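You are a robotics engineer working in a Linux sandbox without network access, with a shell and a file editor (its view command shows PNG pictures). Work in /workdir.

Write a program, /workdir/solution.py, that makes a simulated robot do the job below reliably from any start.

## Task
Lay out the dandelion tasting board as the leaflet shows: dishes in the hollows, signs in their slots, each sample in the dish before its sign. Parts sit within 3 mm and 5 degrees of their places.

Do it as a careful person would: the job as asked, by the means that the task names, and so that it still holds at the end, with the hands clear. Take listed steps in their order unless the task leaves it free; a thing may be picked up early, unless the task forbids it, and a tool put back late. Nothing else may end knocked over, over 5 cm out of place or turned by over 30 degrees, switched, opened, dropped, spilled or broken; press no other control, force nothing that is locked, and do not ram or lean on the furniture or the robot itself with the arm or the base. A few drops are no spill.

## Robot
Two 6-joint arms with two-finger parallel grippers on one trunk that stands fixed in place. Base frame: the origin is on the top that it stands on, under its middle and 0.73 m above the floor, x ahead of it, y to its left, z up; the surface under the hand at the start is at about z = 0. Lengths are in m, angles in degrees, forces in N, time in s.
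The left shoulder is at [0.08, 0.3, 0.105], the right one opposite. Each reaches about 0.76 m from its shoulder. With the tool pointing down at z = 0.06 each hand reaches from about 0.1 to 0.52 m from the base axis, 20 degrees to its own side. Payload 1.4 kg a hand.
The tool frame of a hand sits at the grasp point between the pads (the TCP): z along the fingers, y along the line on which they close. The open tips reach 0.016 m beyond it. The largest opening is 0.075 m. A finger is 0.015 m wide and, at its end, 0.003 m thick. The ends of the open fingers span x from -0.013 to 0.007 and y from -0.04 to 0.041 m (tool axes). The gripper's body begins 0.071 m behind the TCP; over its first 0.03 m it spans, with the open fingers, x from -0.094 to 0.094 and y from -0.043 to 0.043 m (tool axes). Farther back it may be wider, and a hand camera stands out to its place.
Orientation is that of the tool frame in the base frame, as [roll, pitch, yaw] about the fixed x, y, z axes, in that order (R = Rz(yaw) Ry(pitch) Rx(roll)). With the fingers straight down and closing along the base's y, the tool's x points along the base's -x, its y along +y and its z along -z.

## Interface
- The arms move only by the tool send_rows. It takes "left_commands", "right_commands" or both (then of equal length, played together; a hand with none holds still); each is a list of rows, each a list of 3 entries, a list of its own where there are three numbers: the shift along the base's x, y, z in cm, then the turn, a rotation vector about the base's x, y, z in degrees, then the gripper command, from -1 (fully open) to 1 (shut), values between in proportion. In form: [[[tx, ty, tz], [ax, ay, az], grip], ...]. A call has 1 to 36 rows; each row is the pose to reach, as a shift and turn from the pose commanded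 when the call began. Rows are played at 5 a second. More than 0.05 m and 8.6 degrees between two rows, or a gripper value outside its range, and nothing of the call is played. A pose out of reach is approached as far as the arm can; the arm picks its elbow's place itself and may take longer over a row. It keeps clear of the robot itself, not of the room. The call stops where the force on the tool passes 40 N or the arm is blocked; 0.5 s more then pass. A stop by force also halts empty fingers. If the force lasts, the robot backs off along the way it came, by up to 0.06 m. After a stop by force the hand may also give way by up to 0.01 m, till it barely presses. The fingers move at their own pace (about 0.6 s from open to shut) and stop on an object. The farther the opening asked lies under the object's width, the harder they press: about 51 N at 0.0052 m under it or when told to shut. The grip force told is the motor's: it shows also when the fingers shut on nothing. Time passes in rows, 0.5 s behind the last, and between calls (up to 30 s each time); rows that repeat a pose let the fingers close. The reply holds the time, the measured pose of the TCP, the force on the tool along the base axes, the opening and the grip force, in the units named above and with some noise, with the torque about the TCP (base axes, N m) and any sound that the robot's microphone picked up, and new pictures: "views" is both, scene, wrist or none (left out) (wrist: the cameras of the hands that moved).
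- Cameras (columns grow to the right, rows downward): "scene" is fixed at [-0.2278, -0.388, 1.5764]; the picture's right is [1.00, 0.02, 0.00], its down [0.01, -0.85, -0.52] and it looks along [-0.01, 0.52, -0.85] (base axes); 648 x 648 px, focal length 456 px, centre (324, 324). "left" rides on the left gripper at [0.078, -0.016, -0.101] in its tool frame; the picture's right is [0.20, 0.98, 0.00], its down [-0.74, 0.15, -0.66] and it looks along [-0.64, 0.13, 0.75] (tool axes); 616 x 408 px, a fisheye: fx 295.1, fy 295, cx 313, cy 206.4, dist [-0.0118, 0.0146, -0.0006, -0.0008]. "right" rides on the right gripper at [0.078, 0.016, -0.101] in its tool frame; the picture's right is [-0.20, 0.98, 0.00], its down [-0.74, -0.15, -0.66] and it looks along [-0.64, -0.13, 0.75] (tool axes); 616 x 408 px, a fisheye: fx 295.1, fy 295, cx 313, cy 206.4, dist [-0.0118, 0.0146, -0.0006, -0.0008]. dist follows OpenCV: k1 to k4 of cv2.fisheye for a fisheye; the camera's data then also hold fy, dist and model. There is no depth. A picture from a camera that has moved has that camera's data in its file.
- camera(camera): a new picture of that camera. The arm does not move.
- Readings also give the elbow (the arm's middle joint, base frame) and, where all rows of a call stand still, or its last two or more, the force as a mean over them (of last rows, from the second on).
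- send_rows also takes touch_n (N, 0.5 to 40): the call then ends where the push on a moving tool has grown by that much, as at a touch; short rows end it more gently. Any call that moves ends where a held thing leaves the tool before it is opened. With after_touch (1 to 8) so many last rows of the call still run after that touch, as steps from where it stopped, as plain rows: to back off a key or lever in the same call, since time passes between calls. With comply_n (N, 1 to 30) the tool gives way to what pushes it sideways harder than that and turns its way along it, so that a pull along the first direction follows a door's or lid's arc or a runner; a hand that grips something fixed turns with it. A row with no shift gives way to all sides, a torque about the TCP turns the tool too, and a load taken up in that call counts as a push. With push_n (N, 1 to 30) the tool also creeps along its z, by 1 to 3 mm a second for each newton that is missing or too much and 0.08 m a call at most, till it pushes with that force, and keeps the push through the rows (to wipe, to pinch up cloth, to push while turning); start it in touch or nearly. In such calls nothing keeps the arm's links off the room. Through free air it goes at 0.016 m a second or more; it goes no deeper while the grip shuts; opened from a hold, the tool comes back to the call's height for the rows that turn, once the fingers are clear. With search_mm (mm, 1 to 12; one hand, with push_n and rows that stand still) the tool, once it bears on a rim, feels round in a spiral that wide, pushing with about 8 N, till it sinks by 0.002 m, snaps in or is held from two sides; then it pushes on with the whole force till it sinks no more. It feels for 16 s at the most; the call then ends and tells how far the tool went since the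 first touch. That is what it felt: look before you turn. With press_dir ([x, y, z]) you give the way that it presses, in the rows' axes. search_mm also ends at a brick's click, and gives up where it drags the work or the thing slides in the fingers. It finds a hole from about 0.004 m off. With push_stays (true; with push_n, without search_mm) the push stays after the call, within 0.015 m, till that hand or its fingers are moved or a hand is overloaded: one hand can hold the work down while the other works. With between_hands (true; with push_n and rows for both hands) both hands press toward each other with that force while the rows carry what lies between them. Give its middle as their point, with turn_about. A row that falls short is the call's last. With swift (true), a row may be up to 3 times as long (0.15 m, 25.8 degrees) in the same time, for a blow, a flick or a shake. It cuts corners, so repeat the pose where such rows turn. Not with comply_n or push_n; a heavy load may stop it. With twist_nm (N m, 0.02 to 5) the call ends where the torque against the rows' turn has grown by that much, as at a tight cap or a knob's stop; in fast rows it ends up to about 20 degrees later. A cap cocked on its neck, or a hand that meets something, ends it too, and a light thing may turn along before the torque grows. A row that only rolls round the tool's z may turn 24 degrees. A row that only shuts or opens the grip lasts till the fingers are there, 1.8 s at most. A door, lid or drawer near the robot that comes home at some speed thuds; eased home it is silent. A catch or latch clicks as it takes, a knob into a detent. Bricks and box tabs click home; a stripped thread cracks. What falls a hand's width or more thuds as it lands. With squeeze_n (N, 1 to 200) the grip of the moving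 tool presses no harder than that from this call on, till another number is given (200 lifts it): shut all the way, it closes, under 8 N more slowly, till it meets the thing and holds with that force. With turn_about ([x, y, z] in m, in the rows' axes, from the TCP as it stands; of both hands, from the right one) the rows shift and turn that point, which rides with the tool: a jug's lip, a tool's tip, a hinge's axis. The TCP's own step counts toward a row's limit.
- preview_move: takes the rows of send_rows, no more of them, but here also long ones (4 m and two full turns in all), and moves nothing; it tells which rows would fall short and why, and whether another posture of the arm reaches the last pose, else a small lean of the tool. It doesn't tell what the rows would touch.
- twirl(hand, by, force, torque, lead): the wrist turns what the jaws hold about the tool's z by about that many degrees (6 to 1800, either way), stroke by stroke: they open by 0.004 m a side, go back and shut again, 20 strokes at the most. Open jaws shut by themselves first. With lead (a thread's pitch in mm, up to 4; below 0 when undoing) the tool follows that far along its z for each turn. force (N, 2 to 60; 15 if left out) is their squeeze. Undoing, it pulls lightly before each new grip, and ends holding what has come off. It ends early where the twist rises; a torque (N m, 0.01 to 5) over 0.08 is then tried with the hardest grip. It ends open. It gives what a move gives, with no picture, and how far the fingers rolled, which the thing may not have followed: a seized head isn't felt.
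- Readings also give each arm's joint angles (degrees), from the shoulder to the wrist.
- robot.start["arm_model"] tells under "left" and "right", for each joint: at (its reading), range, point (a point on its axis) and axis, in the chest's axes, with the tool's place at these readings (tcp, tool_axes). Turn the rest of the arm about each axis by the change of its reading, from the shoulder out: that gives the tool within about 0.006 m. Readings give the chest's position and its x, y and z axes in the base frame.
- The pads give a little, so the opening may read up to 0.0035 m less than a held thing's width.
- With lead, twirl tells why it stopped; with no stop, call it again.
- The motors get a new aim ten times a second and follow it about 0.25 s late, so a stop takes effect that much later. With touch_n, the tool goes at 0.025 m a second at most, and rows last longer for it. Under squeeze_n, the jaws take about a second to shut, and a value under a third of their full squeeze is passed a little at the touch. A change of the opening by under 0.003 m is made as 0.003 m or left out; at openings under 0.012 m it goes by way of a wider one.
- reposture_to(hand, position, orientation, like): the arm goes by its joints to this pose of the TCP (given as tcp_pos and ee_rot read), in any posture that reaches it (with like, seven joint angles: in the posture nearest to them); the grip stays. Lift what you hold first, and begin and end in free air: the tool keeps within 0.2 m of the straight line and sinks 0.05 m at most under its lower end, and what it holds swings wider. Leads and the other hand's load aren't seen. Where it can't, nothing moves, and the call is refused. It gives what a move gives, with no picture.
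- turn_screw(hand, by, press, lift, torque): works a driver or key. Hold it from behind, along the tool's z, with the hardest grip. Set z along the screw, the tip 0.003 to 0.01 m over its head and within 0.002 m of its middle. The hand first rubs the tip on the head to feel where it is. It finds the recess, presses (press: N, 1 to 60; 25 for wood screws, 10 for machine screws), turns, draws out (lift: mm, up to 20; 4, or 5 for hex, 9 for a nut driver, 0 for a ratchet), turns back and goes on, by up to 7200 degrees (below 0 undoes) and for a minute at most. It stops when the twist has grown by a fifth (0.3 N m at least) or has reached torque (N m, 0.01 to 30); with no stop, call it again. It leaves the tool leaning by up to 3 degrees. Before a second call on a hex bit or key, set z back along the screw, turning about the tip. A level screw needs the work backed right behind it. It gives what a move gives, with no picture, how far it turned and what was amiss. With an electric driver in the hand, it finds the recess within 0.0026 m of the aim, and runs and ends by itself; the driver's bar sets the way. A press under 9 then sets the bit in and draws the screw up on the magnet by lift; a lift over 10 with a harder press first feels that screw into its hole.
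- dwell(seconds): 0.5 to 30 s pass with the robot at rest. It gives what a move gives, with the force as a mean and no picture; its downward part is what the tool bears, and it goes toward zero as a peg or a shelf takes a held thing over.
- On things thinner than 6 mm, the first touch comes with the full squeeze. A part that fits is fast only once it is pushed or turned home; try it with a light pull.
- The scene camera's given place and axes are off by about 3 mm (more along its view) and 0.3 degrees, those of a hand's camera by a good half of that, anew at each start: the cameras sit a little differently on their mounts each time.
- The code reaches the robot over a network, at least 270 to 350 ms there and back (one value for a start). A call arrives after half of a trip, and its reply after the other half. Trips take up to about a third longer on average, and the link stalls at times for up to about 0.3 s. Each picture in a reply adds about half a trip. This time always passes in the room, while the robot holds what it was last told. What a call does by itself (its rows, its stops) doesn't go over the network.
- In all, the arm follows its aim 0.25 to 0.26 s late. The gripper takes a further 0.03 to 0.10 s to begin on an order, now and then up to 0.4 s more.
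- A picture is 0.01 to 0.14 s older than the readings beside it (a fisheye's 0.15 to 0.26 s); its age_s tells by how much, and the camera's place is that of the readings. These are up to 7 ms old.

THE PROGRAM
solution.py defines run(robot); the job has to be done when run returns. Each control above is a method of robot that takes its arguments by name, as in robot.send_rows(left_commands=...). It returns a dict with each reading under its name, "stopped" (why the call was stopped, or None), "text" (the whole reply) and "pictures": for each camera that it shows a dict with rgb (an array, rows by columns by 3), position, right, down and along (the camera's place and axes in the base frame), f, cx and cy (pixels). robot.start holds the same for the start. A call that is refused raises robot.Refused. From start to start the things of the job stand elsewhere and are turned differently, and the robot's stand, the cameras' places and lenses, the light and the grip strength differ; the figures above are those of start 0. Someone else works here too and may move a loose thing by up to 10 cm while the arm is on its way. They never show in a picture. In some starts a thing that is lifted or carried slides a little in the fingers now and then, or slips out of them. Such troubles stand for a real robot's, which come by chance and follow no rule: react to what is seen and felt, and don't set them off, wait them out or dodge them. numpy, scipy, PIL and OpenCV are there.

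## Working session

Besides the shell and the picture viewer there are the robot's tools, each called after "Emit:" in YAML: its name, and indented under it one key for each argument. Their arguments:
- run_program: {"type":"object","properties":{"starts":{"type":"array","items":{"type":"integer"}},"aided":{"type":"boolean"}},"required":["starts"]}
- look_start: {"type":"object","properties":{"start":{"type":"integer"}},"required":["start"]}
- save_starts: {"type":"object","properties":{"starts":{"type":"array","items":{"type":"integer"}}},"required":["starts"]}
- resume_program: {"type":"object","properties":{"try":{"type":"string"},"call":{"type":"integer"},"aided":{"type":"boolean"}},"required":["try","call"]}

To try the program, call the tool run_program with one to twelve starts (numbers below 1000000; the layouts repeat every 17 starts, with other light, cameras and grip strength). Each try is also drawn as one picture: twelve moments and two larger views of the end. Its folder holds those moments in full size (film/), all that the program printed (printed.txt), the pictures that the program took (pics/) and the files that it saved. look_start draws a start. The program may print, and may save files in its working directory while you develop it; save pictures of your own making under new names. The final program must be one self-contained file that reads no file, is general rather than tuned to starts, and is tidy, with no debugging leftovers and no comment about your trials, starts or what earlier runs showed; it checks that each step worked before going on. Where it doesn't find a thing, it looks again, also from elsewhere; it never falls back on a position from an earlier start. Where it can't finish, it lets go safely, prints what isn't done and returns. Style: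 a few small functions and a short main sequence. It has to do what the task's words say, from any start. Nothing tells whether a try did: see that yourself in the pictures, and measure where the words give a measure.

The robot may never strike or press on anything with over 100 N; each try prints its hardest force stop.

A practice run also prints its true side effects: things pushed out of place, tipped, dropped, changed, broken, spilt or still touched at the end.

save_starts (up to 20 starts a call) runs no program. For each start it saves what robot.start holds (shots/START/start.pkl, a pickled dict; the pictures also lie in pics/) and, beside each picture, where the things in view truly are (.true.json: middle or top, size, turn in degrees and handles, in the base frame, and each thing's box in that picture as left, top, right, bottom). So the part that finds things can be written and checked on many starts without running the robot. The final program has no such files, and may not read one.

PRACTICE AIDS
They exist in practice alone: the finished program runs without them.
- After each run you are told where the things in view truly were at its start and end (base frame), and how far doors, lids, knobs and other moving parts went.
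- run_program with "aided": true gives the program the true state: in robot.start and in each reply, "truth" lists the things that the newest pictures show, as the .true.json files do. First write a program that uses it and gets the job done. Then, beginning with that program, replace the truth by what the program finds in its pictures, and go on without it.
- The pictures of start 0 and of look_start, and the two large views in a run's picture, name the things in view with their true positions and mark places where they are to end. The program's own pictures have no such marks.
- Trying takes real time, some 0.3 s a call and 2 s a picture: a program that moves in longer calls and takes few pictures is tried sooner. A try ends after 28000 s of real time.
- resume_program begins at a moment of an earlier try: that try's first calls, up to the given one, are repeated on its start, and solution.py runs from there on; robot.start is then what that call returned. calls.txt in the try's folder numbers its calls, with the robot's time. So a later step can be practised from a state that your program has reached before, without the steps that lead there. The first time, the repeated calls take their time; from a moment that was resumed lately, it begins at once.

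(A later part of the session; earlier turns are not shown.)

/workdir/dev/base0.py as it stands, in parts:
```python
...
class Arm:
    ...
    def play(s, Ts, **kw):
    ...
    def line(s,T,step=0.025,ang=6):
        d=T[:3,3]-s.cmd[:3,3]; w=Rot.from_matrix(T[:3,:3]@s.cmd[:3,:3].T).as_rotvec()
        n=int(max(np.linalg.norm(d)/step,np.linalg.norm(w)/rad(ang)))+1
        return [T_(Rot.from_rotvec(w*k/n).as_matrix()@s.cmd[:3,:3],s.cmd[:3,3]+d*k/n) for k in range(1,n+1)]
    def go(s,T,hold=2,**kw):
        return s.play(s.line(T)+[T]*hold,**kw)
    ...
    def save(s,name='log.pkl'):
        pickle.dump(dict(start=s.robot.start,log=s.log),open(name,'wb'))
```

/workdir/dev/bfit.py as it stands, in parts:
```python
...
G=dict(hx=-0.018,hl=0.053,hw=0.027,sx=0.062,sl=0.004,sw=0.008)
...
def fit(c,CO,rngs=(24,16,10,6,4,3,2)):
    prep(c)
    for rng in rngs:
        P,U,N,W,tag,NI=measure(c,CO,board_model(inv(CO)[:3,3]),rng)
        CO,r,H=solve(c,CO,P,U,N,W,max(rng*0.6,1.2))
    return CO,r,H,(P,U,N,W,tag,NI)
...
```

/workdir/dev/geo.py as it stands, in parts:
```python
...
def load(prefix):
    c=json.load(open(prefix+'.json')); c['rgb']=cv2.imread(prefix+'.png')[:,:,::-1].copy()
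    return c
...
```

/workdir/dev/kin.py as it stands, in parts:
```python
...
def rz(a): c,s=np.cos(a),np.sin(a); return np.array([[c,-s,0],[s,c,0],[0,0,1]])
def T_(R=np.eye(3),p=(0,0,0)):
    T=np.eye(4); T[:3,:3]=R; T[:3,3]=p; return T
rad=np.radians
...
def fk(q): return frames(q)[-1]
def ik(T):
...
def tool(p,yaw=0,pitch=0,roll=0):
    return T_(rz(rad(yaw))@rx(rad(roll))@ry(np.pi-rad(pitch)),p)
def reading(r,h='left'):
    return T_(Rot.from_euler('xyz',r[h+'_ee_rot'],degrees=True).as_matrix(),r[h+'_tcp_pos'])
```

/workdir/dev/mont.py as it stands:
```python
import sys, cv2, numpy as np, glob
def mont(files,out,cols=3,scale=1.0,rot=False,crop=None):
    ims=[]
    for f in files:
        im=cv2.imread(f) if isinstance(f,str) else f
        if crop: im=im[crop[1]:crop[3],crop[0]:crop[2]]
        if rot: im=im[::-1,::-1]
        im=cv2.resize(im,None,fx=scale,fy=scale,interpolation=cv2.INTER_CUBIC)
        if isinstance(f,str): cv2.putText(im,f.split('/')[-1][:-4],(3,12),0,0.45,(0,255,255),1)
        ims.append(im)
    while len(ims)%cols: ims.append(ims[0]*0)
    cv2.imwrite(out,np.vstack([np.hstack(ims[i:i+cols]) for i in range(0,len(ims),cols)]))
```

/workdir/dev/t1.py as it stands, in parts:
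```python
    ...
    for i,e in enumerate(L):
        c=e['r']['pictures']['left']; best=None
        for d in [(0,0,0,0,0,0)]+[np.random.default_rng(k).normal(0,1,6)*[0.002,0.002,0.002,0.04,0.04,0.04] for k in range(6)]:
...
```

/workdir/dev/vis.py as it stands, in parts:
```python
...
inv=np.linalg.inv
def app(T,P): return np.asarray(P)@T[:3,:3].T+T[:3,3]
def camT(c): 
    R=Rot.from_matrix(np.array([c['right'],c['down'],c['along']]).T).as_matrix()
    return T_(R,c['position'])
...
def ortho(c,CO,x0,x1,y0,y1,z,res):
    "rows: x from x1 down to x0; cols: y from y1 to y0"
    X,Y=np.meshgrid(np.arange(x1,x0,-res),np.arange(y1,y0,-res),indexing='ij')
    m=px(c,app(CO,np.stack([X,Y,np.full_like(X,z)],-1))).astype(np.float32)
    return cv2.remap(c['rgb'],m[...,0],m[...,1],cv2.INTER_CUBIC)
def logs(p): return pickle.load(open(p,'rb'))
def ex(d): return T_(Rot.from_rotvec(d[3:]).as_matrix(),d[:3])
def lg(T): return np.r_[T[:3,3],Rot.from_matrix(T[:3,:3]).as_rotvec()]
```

```bash
cd /workdir/dev && python3 - <<'E'
from mont import *
import pickle
L=pickle.load(open('../runs/006_start13/log.pkl','rb'))['log']
R=pickle.load(open('../runs/006_start13/right.pkl','rb'))['log']
ims=[]
for i,e in enumerate(L+R):
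    if 'left' in e['r']['pictures']: im=e['r']['pictures']['left']['rgb'][:,:,::-1].copy()
    elif 'right' in e['r']['pictures']: im=e['r']['pictures']['right']['rgb'][:,:,::-1].copy()
    else: continue
    cv2.putText(im,str(i),(5,30),0,1,(0,255,255),2); ims.append(im)
print(len(ims),[t for e in L for t in e['r'].get('truth',[]) if 'holder' in t['name']][:1])
mont(ims[:6]+ims[26:30]+ims[-2:],'m.png',3,1)
mont([i[20:300,130:490] for i in ims[6:26]],'m2.png',5,1)
E
```

```text
40 [{'name': 'sign holder', 'centre': [0.418, 0.065, 0.01], 'size': [0.11, 0.09, 0.02], 'yaw': -102.0, 'tilt': 0, 'foot_top_z': [0.0, 0.02]}]
```

View /workdir/dev/m.png

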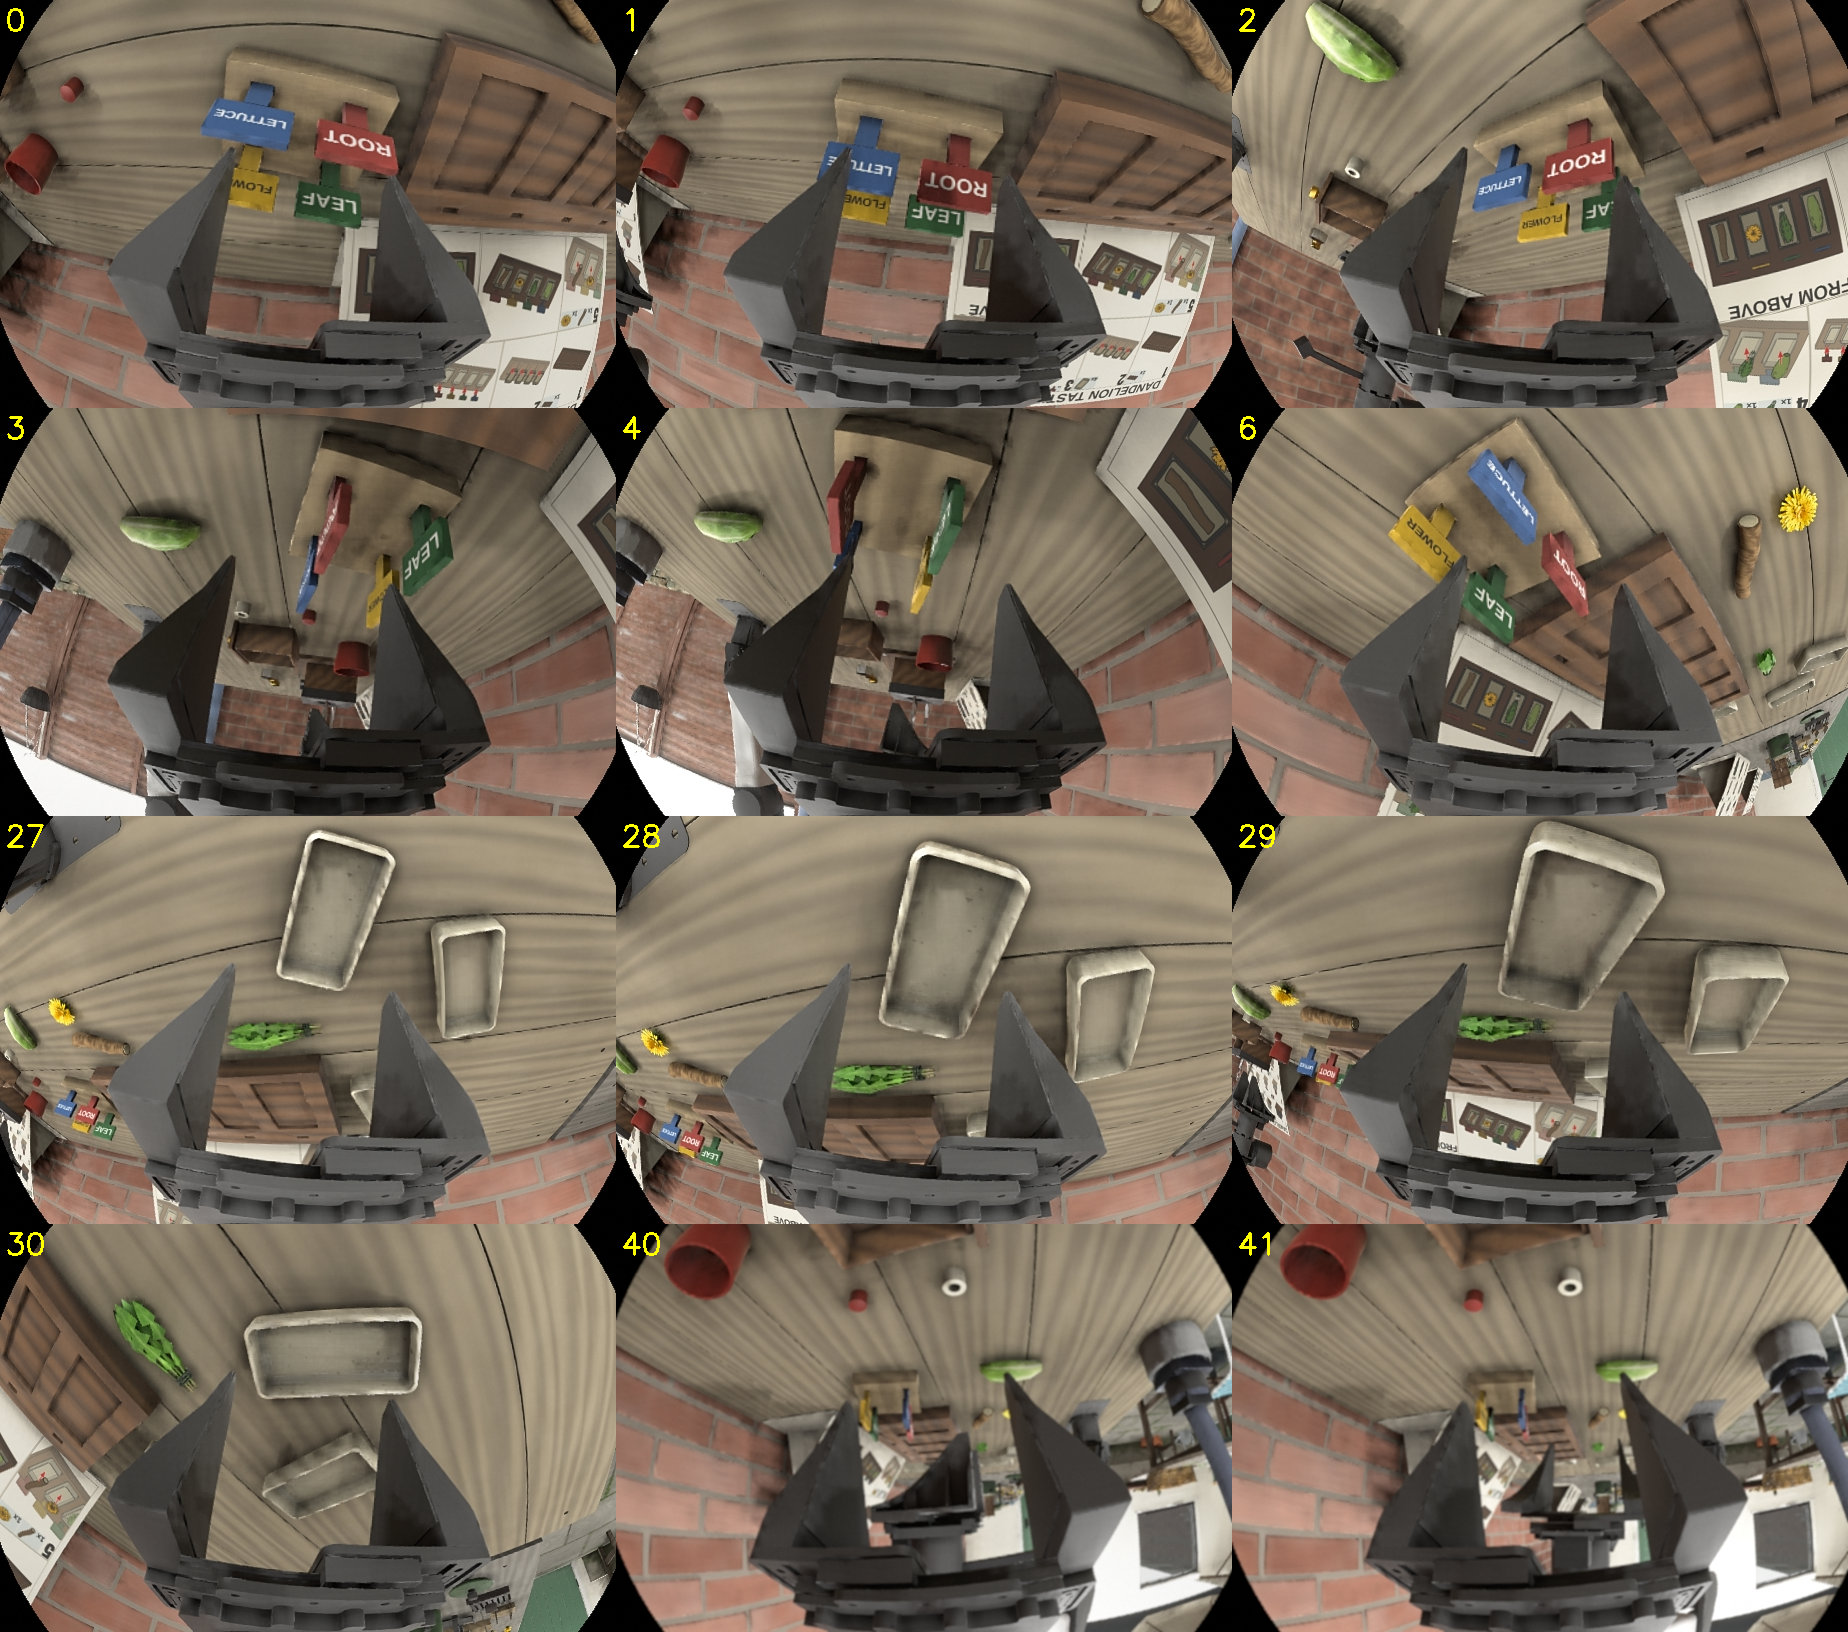

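View /workdir/dev/m2.png

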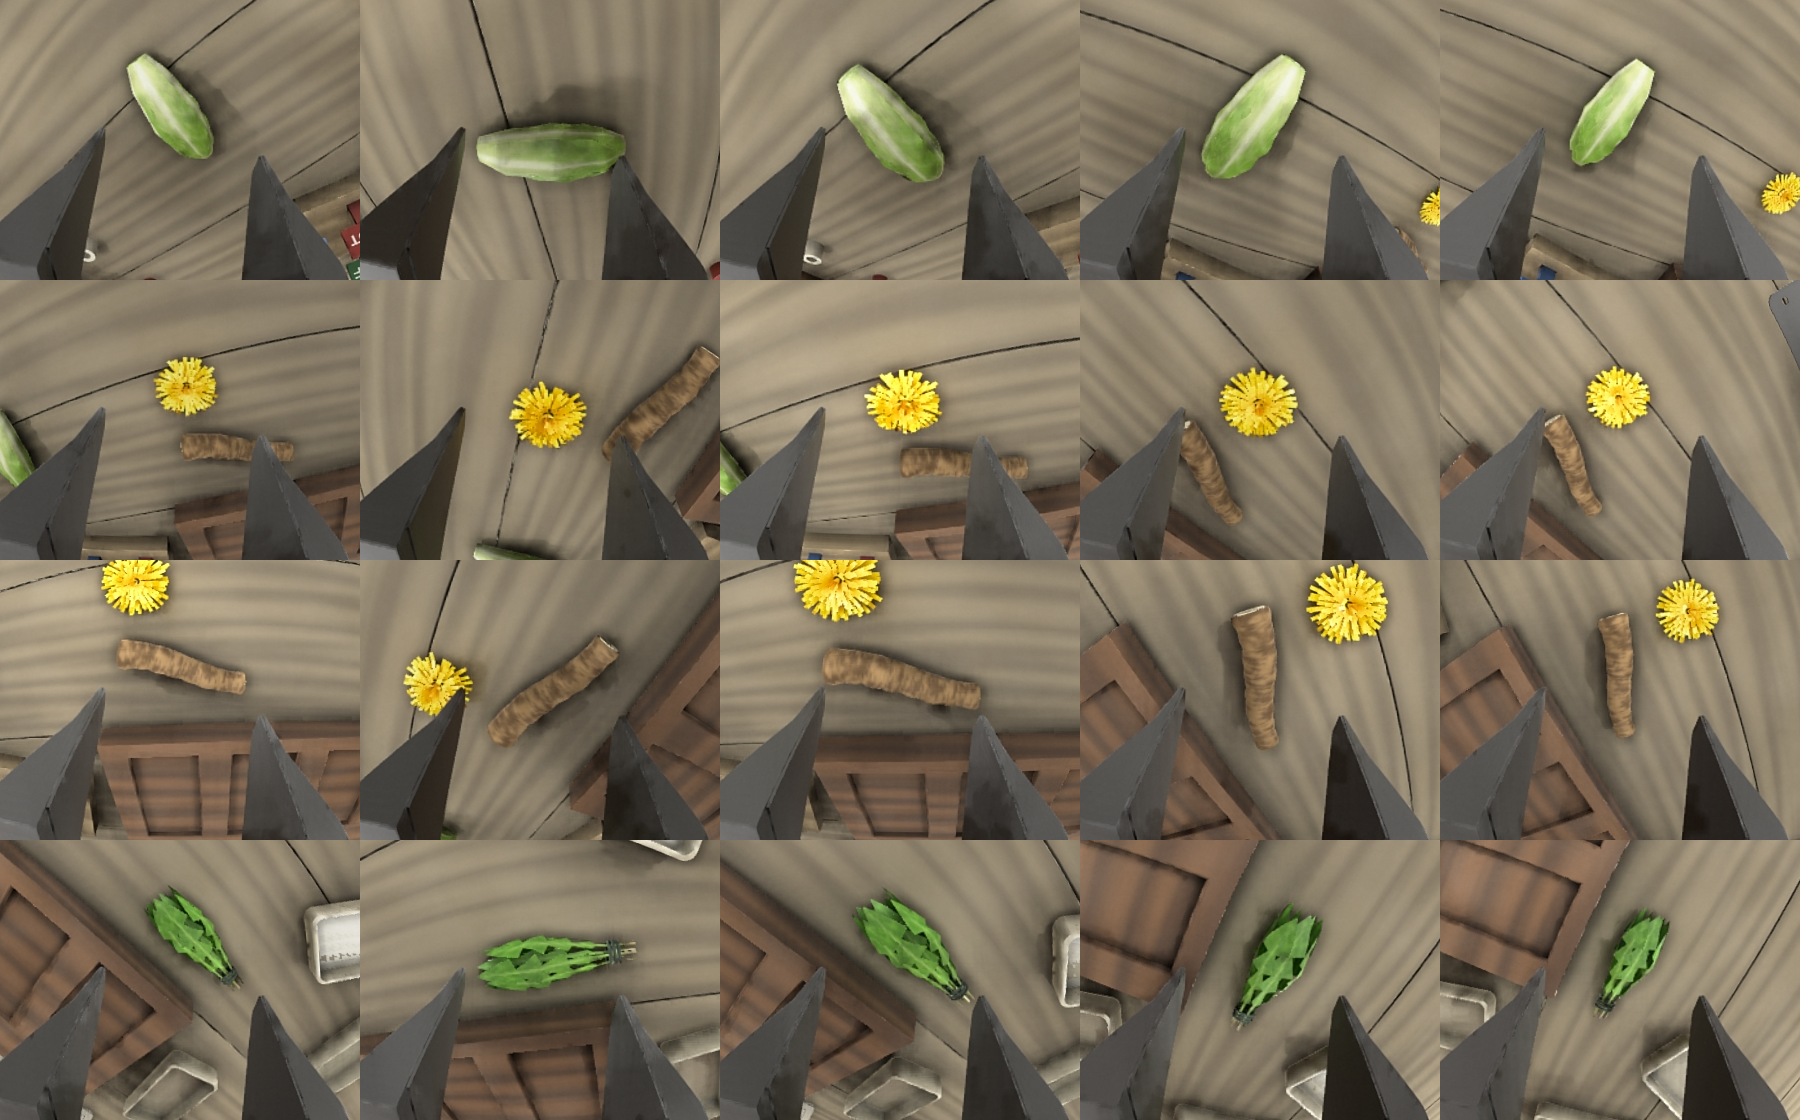

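```bash
cd /workdir/dev && cat > e4.py <<'E'
def run(robot):
    a=Arm(robot)
    tr={t['name']:t for t in robot.start['truth']}
    T=tool((0.36,0.3,0.125),0,5)
    a.r=robot.reposture_to(hand='left',position=[float(v) for v in T[:3,3]],orientation=[float(v) for v in Rot.from_matrix(T[:3,:3]).as_euler('xyz',degrees=True)])
    a.cmd=T
    def at(t): return T_(rz(rad(t['yaw']+90)),t['centre'][:2]+[0])
    B=at(tr['tasting board'])
    rng=np.random.default_rng(1)
    T0=B@tool((0.062,-0.04,0.085),0,20); a.go(T0)
    for mode in range(5):
        for k in range(7):
            T=T_(p=rng.uniform(-0.0015,0.0015,3))@T0; q=ik(T)
            up=ik(T_(p=(0,0,0.012))@T)-q; up[[0,4,5]]=rad([1.2,1.5,1.5])
            if mode==0: Ts=[fk(q+up*f) for f in (1,1,1,0,0)]
            if mode==1: Ts=[fk(q+up*f) for f in (1,1,0.8,0.6,0.4,0.2,0.1,0,0)]
            if mode==2: Ts=[fk(q+up*f) for f in (1.6,1.6,1.2,0.8,0.4,0,0)]
            if mode==3: Ts=[fk(q+rad([1,1,1,1,1,1])*f) for f in (1,-0.9,0.8,-0.7,0.6,-0.5,0.4,-0.3,0.2,-0.1,0)]
            if mode==4: Ts=[fk(q+rad([1,1,1,1,1,1])*f) for f in np.repeat((0.9,-0.75,0.6,-0.5,0.4,-0.3,0.2,0),2)]
            a.play(Ts,views='wrist'); a.log[-1]['mode']=mode
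    a.save()
    a.grip=1
    S=at(tr['root sign'])
    a.go(S@tool((-0.04,-0.03,0.12),0,10))
    a.go(S@tool((-0.045,-0.03,0.03),0,10),views='wrist')
    for x in (-0.03,-0.02,-0.01,0.0):
        a.go(S@tool((x,-0.03,0.028),0,10)); print(x,a.r['left_tcp_pos'],a.cmd[:3,3],a.r.get('left_mean force'))
    a.go(S@tool((-0.045,-0.03,0.03),0,10),views='wrist')
    a.go(S@tool((-0.045,-0.03,0.1),0,10))
    a.go(B@tool((-0.12,0,0.1),0,0)); a.go(B@tool((-0.12,0,0.03),0,0))
    for x in (-0.1,-0.09,-0.08,-0.07):
        a.go(B@tool((x,0,0.03),0,0)); print(x,a.r['left_tcp_pos'],a.cmd[:3,3],a.r.get('left_mean force'))
    a.go(B@tool((-0.12,0,0.03),0,0)); a.go(B@tool((-0.12,0,0.1),0,0),views='wrist')
E
cat kin.py base0.py e4.py > ../solution.py
```

```text
(no output)
```

Emit:
run_program:
  starts: [6]
  aided: true

```text
start 6: the program ran to its end; ended at 136 s after 53 calls; force stops 0; side effects: none; picture: runs/007_start6/film.png
truly, at the start (base frame, m): tasting board middle [0.401, 0.326, 0.013], turned -95.0 degrees; tasting dish middle [0.225, 0.56, 0.011], turned -93.0 degrees; lettuce sign middle [0.404, 0.021, 0.038], turned -79.0 degrees; lettuce heart middle [0.157, 0.06, 0.014], turned -6.0 degrees; tasting dish middle [0.25, 0.653, 0.011], turned -73.0 degrees; leaf sign middle [0.447, 0.091, 0.038], turned -79.0 degrees; dandelion leaf sprig middle [0.23, 0.387, 0.01], turned -55.0 degrees; tasting dish middle [0.449, 0.551, 0.011], turned -88.0 degrees; flower sign middle [0.459, 0.032, 0.038], turned -79.0 degrees; dandelion bloom middle [0.254, 0.13, 0.009], turned -113.0 degrees; tasting dish middle [0.423, 0.647, 0.011], turned -102.0 degrees; root sign middle [0.392, 0.08, 0.038], turned -79.0 degrees; root stick middle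 [0.22, 0.244, 0.01], turned 101.0 degrees; mill hopper middle [0.452, -0.255, 0.023], turned -90.0 degrees; grounds drawer middle [0.298, -0.246, 0.024], turned -86.0 degrees; spindle cap middle [0.377, -0.135, 0.009], turned -90.0 degrees
truly, at the end (base frame, m): tasting board middle [0.401, 0.326, 0.013], turned -95.0 degrees; tasting dish middle [0.225, 0.56, 0.011], turned -93.0 degrees; lettuce sign middle [0.442, 0.027, 0.038], turned -79.0 degrees; lettuce heart middle [0.157, 0.06, 0.014], turned -6.0 degrees; tasting dish middle [0.25, 0.653, 0.011], turned -73.0 degrees; leaf sign middle [0.485, 0.097, 0.038], turned -79.0 degrees; dandelion leaf sprig middle [0.23, 0.387, 0.01], turned -55.0 degrees; tasting dish middle [0.449, 0.551, 0.011], turned -88.0 degrees; flower sign middle [0.496, 0.037, 0.038], turned -79.0 degrees; dandelion bloom middle [0.254, 0.13, 0.009], turned -113.0 degrees; tasting dish middle [0.423, 0.647, 0.011], turned -102.0 degrees; root sign middle [0.433, 0.087, 0.038], turned -79.0 degrees; root stick middle [0.22, 0.244, 0.01], turned 101.0 degrees; mill hopper middle [0.452, -0.255, 0.023], turned -90.0 degrees; grounds drawer middle [0.298, -0.246, 0.024], turned -86.0 degrees; spindle cap middle [0.377, -0.135, 0.009], turned -90.0 degrees
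-0.03 [0.3638, 0.044, 0.0328] [0.36827545 0.04482691 0.028     ] [-2.39, 0.35, 1.54]
-0.02 [0.3753, 0.0457, 0.0331] [0.37809173 0.046735   0.028     ] [-2.02, 0.79, 1.05]
-0.01 [0.385, 0.0472, 0.033] [0.387908   0.04864309 0.028     ] [-2.0, 0.28, 1.73]
0.0 [0.3959, 0.0493, 0.0331] [0.39772427 0.05055118 0.028     ] [-2.31, 0.77, 1.46]
-0.1 [0.2993, 0.3364, 0.0303] [0.30138053 0.33471557 0.03      ] [-0.92, -0.29, -0.1]
-0.09 [0.3023, 0.3356, 0.0304] [0.31134248 0.33384402 0.03      ] [-2.21, 0.99, -0.17]
-0.08 [0.3036, 0.3351, 0.0309] [0.32130442 0.33297246 0.03      ] [-3.66, 0.8, 0.43]
-0.07 [0.3057, 0.3341, 0.0324] [0.33126637 0.3321009  0.03      ] [-4.74, 0.7, 0.49]
```

```bash
cd /workdir/dev && cat > t4.py <<'E'
from bfit import *
G.update(hw=0.0273,sl=0.0035,sw=0.0075,sx=0.0616)
L=logs('../runs/007_start6/log.pkl')['log']
B=T_(rz(rad(-5)),(0.401,0.326,0.026)); E=np.eye(4); res={}
for i,e in enumerate(L):
    if 'mode' not in e: continue
    c=e['r']['pictures']['left']
    CO,r,H,M=fit(c,E@inv(camT(c))@B,(24,16,10,6,4,3,2) if not res else (6,4,3,2,2)); E=CO@inv(B)@camT(c)
    Tr=reading(e['r'])
    if not res: X=inv(Tr)@camT(c)
    Tr=camT(c)@inv(X); Tt=B@inv(CO)@inv(X); tip=[0.017,0,0.047]
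    res.setdefault(e['mode'],[]).append(np.r_[(app(Tr,tip)-app(e['cmd'][-1],tip))*1000,(app(Tt,tip)-app(e['cmd'][-1],tip))*1000,np.degrees(ik(Tr)-ik(e['cmd'][-1]))])
for m,v in res.items():
    v=np.array(v); print(m,'mean',v.mean(0).round(2)); print('   std',v.std(0).round(2))
E
python3 t4.py
```

```text
0 mean [-0.23 -0.99  1.38 -3.72 -0.47 -0.28  0.28 -0.19 -0.04  0.12  0.3   0.19]
   std [0.65 1.02 1.07 0.74 1.11 1.37 0.18 0.11 0.11 0.11 0.11 0.15]
1 mean [-0.47 -0.11  0.26 -4.12  0.26 -1.64  0.17 -0.07  0.02  0.08  0.36  0.28]
   std [0.61 0.62 1.24 0.63 0.33 1.3  0.1  0.12 0.24 0.17 0.13 0.08]
2 mean [-0.38 -0.09  0.85 -3.75  0.29 -0.9   0.18 -0.18  0.06  0.05  0.38  0.25]
   std [0.52 0.39 1.38 0.31 0.32 1.39 0.08 0.16 0.19 0.18 0.11 0.1 ]
3 mean [-1.24 -0.06  0.27 -4.81  1.06 -1.75  0.04 -0.15  0.12  0.15  0.07  0.1 ]
   std [0.43 0.27 0.48 0.4  0.3  0.47 0.03 0.11 0.1  0.1  0.08 0.1 ]
4 mean [-1.49 -0.37  0.03 -5.28  1.04 -2.09  0.12 -0.08  0.06  0.24  0.13  0.12]
   std [0.48 0.24 0.19 0.64 0.38 0.32 0.03 0.08 0.1  0.08 0.04 0.12]
```

```bash
cd /workdir/dev
cat > t5.py <<'E'
from bfit import *
from scipy.optimize import least_squares
G.update(hw=0.0273,sl=0.0035,sw=0.0075,sx=0.0616)
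def calib(path,B,name):
    D=logs(path); L=[e for e in D['log'] if 'left' in e['r']['pictures']]
    cs=[e['r']['pictures']['left'] for e in L]
    X=np.mean([inv(reading(e['r']))@camT(c) for e,c in zip(L,cs)],0); X[:3,:3]=Rot.from_matrix(X[:3,:3]).as_matrix()
    qs=[ik(camT(c)@inv(X)) for c in cs]; lag=[np.sign(ik(e['cmd'][-1])-ik(e['cmd'][0]))[0] for e in L]
    x0=np.zeros(19); x0[3]=rad(3.5); x0[6]=-rad(.18); x0[13]=0.017
    sig=np.r_[rad([.01,.5,.7,1.5,.7,1]),rad(.02),[.002]*3,rad([.3,.3,.3]),.01,.01,.003,rad([.3,.5,.3])]
    cam=lambda x,i: ex(x[13:19])@fk(qs[i]+x[:6]+np.eye(6)[0]*x[6]*lag[i])@ex(x[7:13])@X
    x=x0.copy()
    for rn in ((16,10,6,4,3,2),(8,6,4,3,2),(4,3,2)):
        M=[]
        for i,c in enumerate(cs):
            try: CO,r,H,m=fit(c,inv(cam(x,i))@B,rn)
            except Exception: continue
            if (np.abs(r)<1).sum()>170: M.append((i,CO,np.linalg.cholesky(inv(inv(H/10)+np.diag([4e-4**2]*3+[rad(.15)**2]*3))).T))
        x=least_squares(lambda x:np.r_[np.ravel([W@lg(inv(CO)@inv(cam(x,i))@B) for i,CO,W in M]),(x-x0)/sig],x,loss='soft_l1',x_scale=sig).x
    print(len(M),np.degrees(x[:7]),x[7:10]*1000,x[13:16]*1000,np.degrees(x[16:]))
    out=[]
    for i,c in enumerate(cs):
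        c={k:v for k,v in c.items() if k not in('lum','red','free')}; c['T']=cam(x,i); c['opening']=L[i]['r']['left_opening']; c['X']=X; out.append(c)
    pickle.dump(dict(pics=out,truth=D['start']['truth']),open(name,'wb'))
calib('../runs/006_start13/log.pkl',T_(rz(rad(0)),(0.426,0.321,0.026)),'c13.pkl')
calib('../runs/005_start1/log.pkl',T_(rz(rad(4)),(0.428,0.309,0.026)),'c1.pkl')
calib('../runs/005_start3/log.pkl',T_(rz(rad(-4)),(0.362,0.366,0.026)),'c3.pkl')
E
python3 t5.py; python3 - <<'E'
from vis import *
D=logs('c13.pkl'); P=D['pics']; tr=D['truth']
at=lambda t:T_(rz(rad(t['yaw']+90)),t['centre'][:2]+[0])
S=at([t for t in tr if t['name']=='root sign'][0]); Di=at([t for t in tr if t['name']=='tasting dish'][0])
def grid(im,res,x1,y1):
    im=im.copy()
    for k in np.arange(-0.1,0.1,0.01):
        u=int(round((y1-k)/res)); v=int(round((x1-k)/res)); c=(255,0,0) if abs(k)<1e-6 else (0,255,255)
        cv2.line(im,(u,0),(u,8),c,1); cv2.line(im,(0,v),(8,v),c,1)
    return im
A=T_(np.array([[0,0,-1],[0,1,0],[1,0,0.]]),(-0.003,0,0))
r1=[grid(ortho(P[i],inv(P[i]['T'])@S@A,0,0.08,-0.04,0.04,0,0.0002)[:400,:400],0.0002,0.08,0.04) for i in (0,1,2,5)]
r2=[grid(ortho(P[i],inv(P[i]['T'])@Di,-0.065,0.065,-0.04,0.04,0.022,0.0002)[:650,:400],0.0002,0.065,0.04) for i in (26,27,28,29)]
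cv2.imwrite('m.png',np.vstack([np.hstack(r1),np.hstack(r2)])[:,:,::-1])
E
```

```text
21 [-0.     1.185  0.737  0.839 -2.752  1.548 -0.157] [ 0.215 -0.078 -5.516] [13.102  4.197 -4.631] [ 0.133 -1.338  0.818]
44 [-0.     0.336  0.243  4.492  0.443  2.138 -0.171] [ 0.486 -0.234 -2.604] [20.985 -2.308 -4.732] [ 0.079 -0.342  0.229]
42 [-0.     0.158  0.503  2.618 -0.422  1.444 -0.177] [-1.112  1.468 -3.187] [15.575  0.682 -4.266] [ 0.151 -0.42   0.203]
```

View /workdir/dev/m.png

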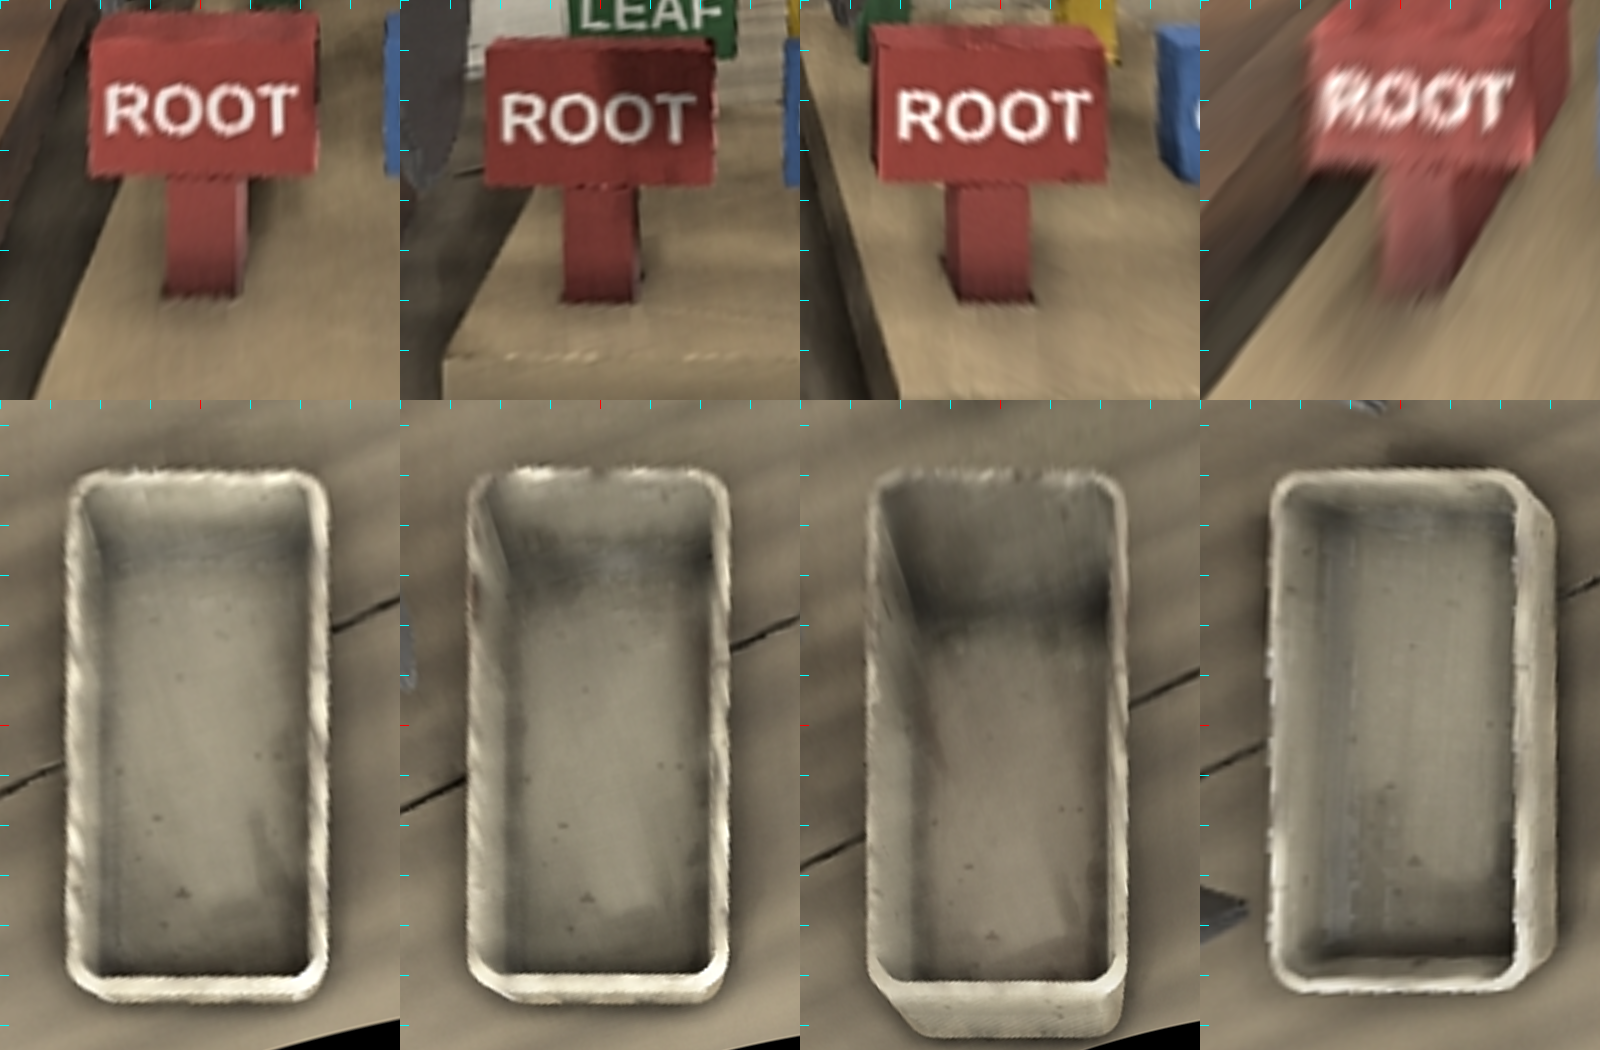

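```bash
cd /workdir/dev && python3 - <<'E'
from vis import *
D=logs('c13.pkl'); P=D['pics']; tr={t['name']:t for t in D['truth']}
D1=logs('c1.pkl'); tr1={t['name']:t for t in D1['truth']}
at=lambda t:T_(rz(rad(t['yaw'])),t['centre'][:2]+[0])
def grid(im,res,x1,y1):
    im=im.copy()
    for k in np.arange(-0.1,0.1,0.01):
        u=int(round((y1-k)/res)); v=int(round((x1-k)/res)); c=(255,0,0) if abs(k)<1e-6 else (0,255,255)
        cv2.line(im,(u,0),(u,8),c,1); cv2.line(im,(0,v),(8,v),c,1)
    return im
rows=[]
for n,ids,z in (('lettuce heart',(6,7,10),0.014),('root stick',(16,17,19),0.009),('dandelion leaf sprig',(21,22,24),0.01),('dandelion bloom',(11,12,14),0.012)):
    rows.append(np.hstack([grid(ortho(P[i],inv(P[i]['T'])@at(tr[n]),-0.05,0.05,-0.03,0.03,z,0.0002)[:500,:300],0.0002,0.05,0.03) for i in ids]))
    print(n,[(inv(at(tr[n]))@P[i]['T'])[:3,3].round(3) for i in ids])
cv2.imwrite('m.png',np.vstack([np.hstack(rows[:2]),np.hstack(rows[2:])])[:,:,::-1])
print([p['opening'] for p in P[30:]])
from mont import mont
ims=[]
for i in (30,32,34,35):
    im=cv2.resize(P[i]['rgb'][130:408,90:510,::-1],None,fx=2,fy=2,interpolation=cv2.INTER_CUBIC)
    for u in range(100,510,20): cv2.line(im,((u-90)*2,0),((u-90)*2,6+6*(u%100==0)),(0,255,255),1)
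    for v in range(140,408,20): cv2.line(im,(0,(v-130)*2),(6+6*(v%100==0),(v-130)*2),(0,255,255),1)
    ims.append(im)
mont(ims,'m2.png',2)
E
```

```text
lettuce heart [array([-0.061,  0.051,  0.192]), array([0.009, 0.091, 0.152]), array([-0.042, -0.033,  0.206])]
root stick [array([-0.012,  0.078,  0.195]), array([0.066, 0.055, 0.155]), array([-0.074,  0.01 ,  0.162])]
dandelion leaf sprig [array([ 0.059, -0.049,  0.195]), array([-0.017, -0.079,  0.153]), array([0.067, 0.042, 0.163])]
dandelion bloom [array([-0.014, -0.077,  0.196]), array([-0.082, -0.029,  0.156]), array([ 0.064, -0.037,  0.161])]
[0.0751, 0.0751, 0.0599, 0.045, 0.0301, 0.0149, 0.0, 0.0751]
```

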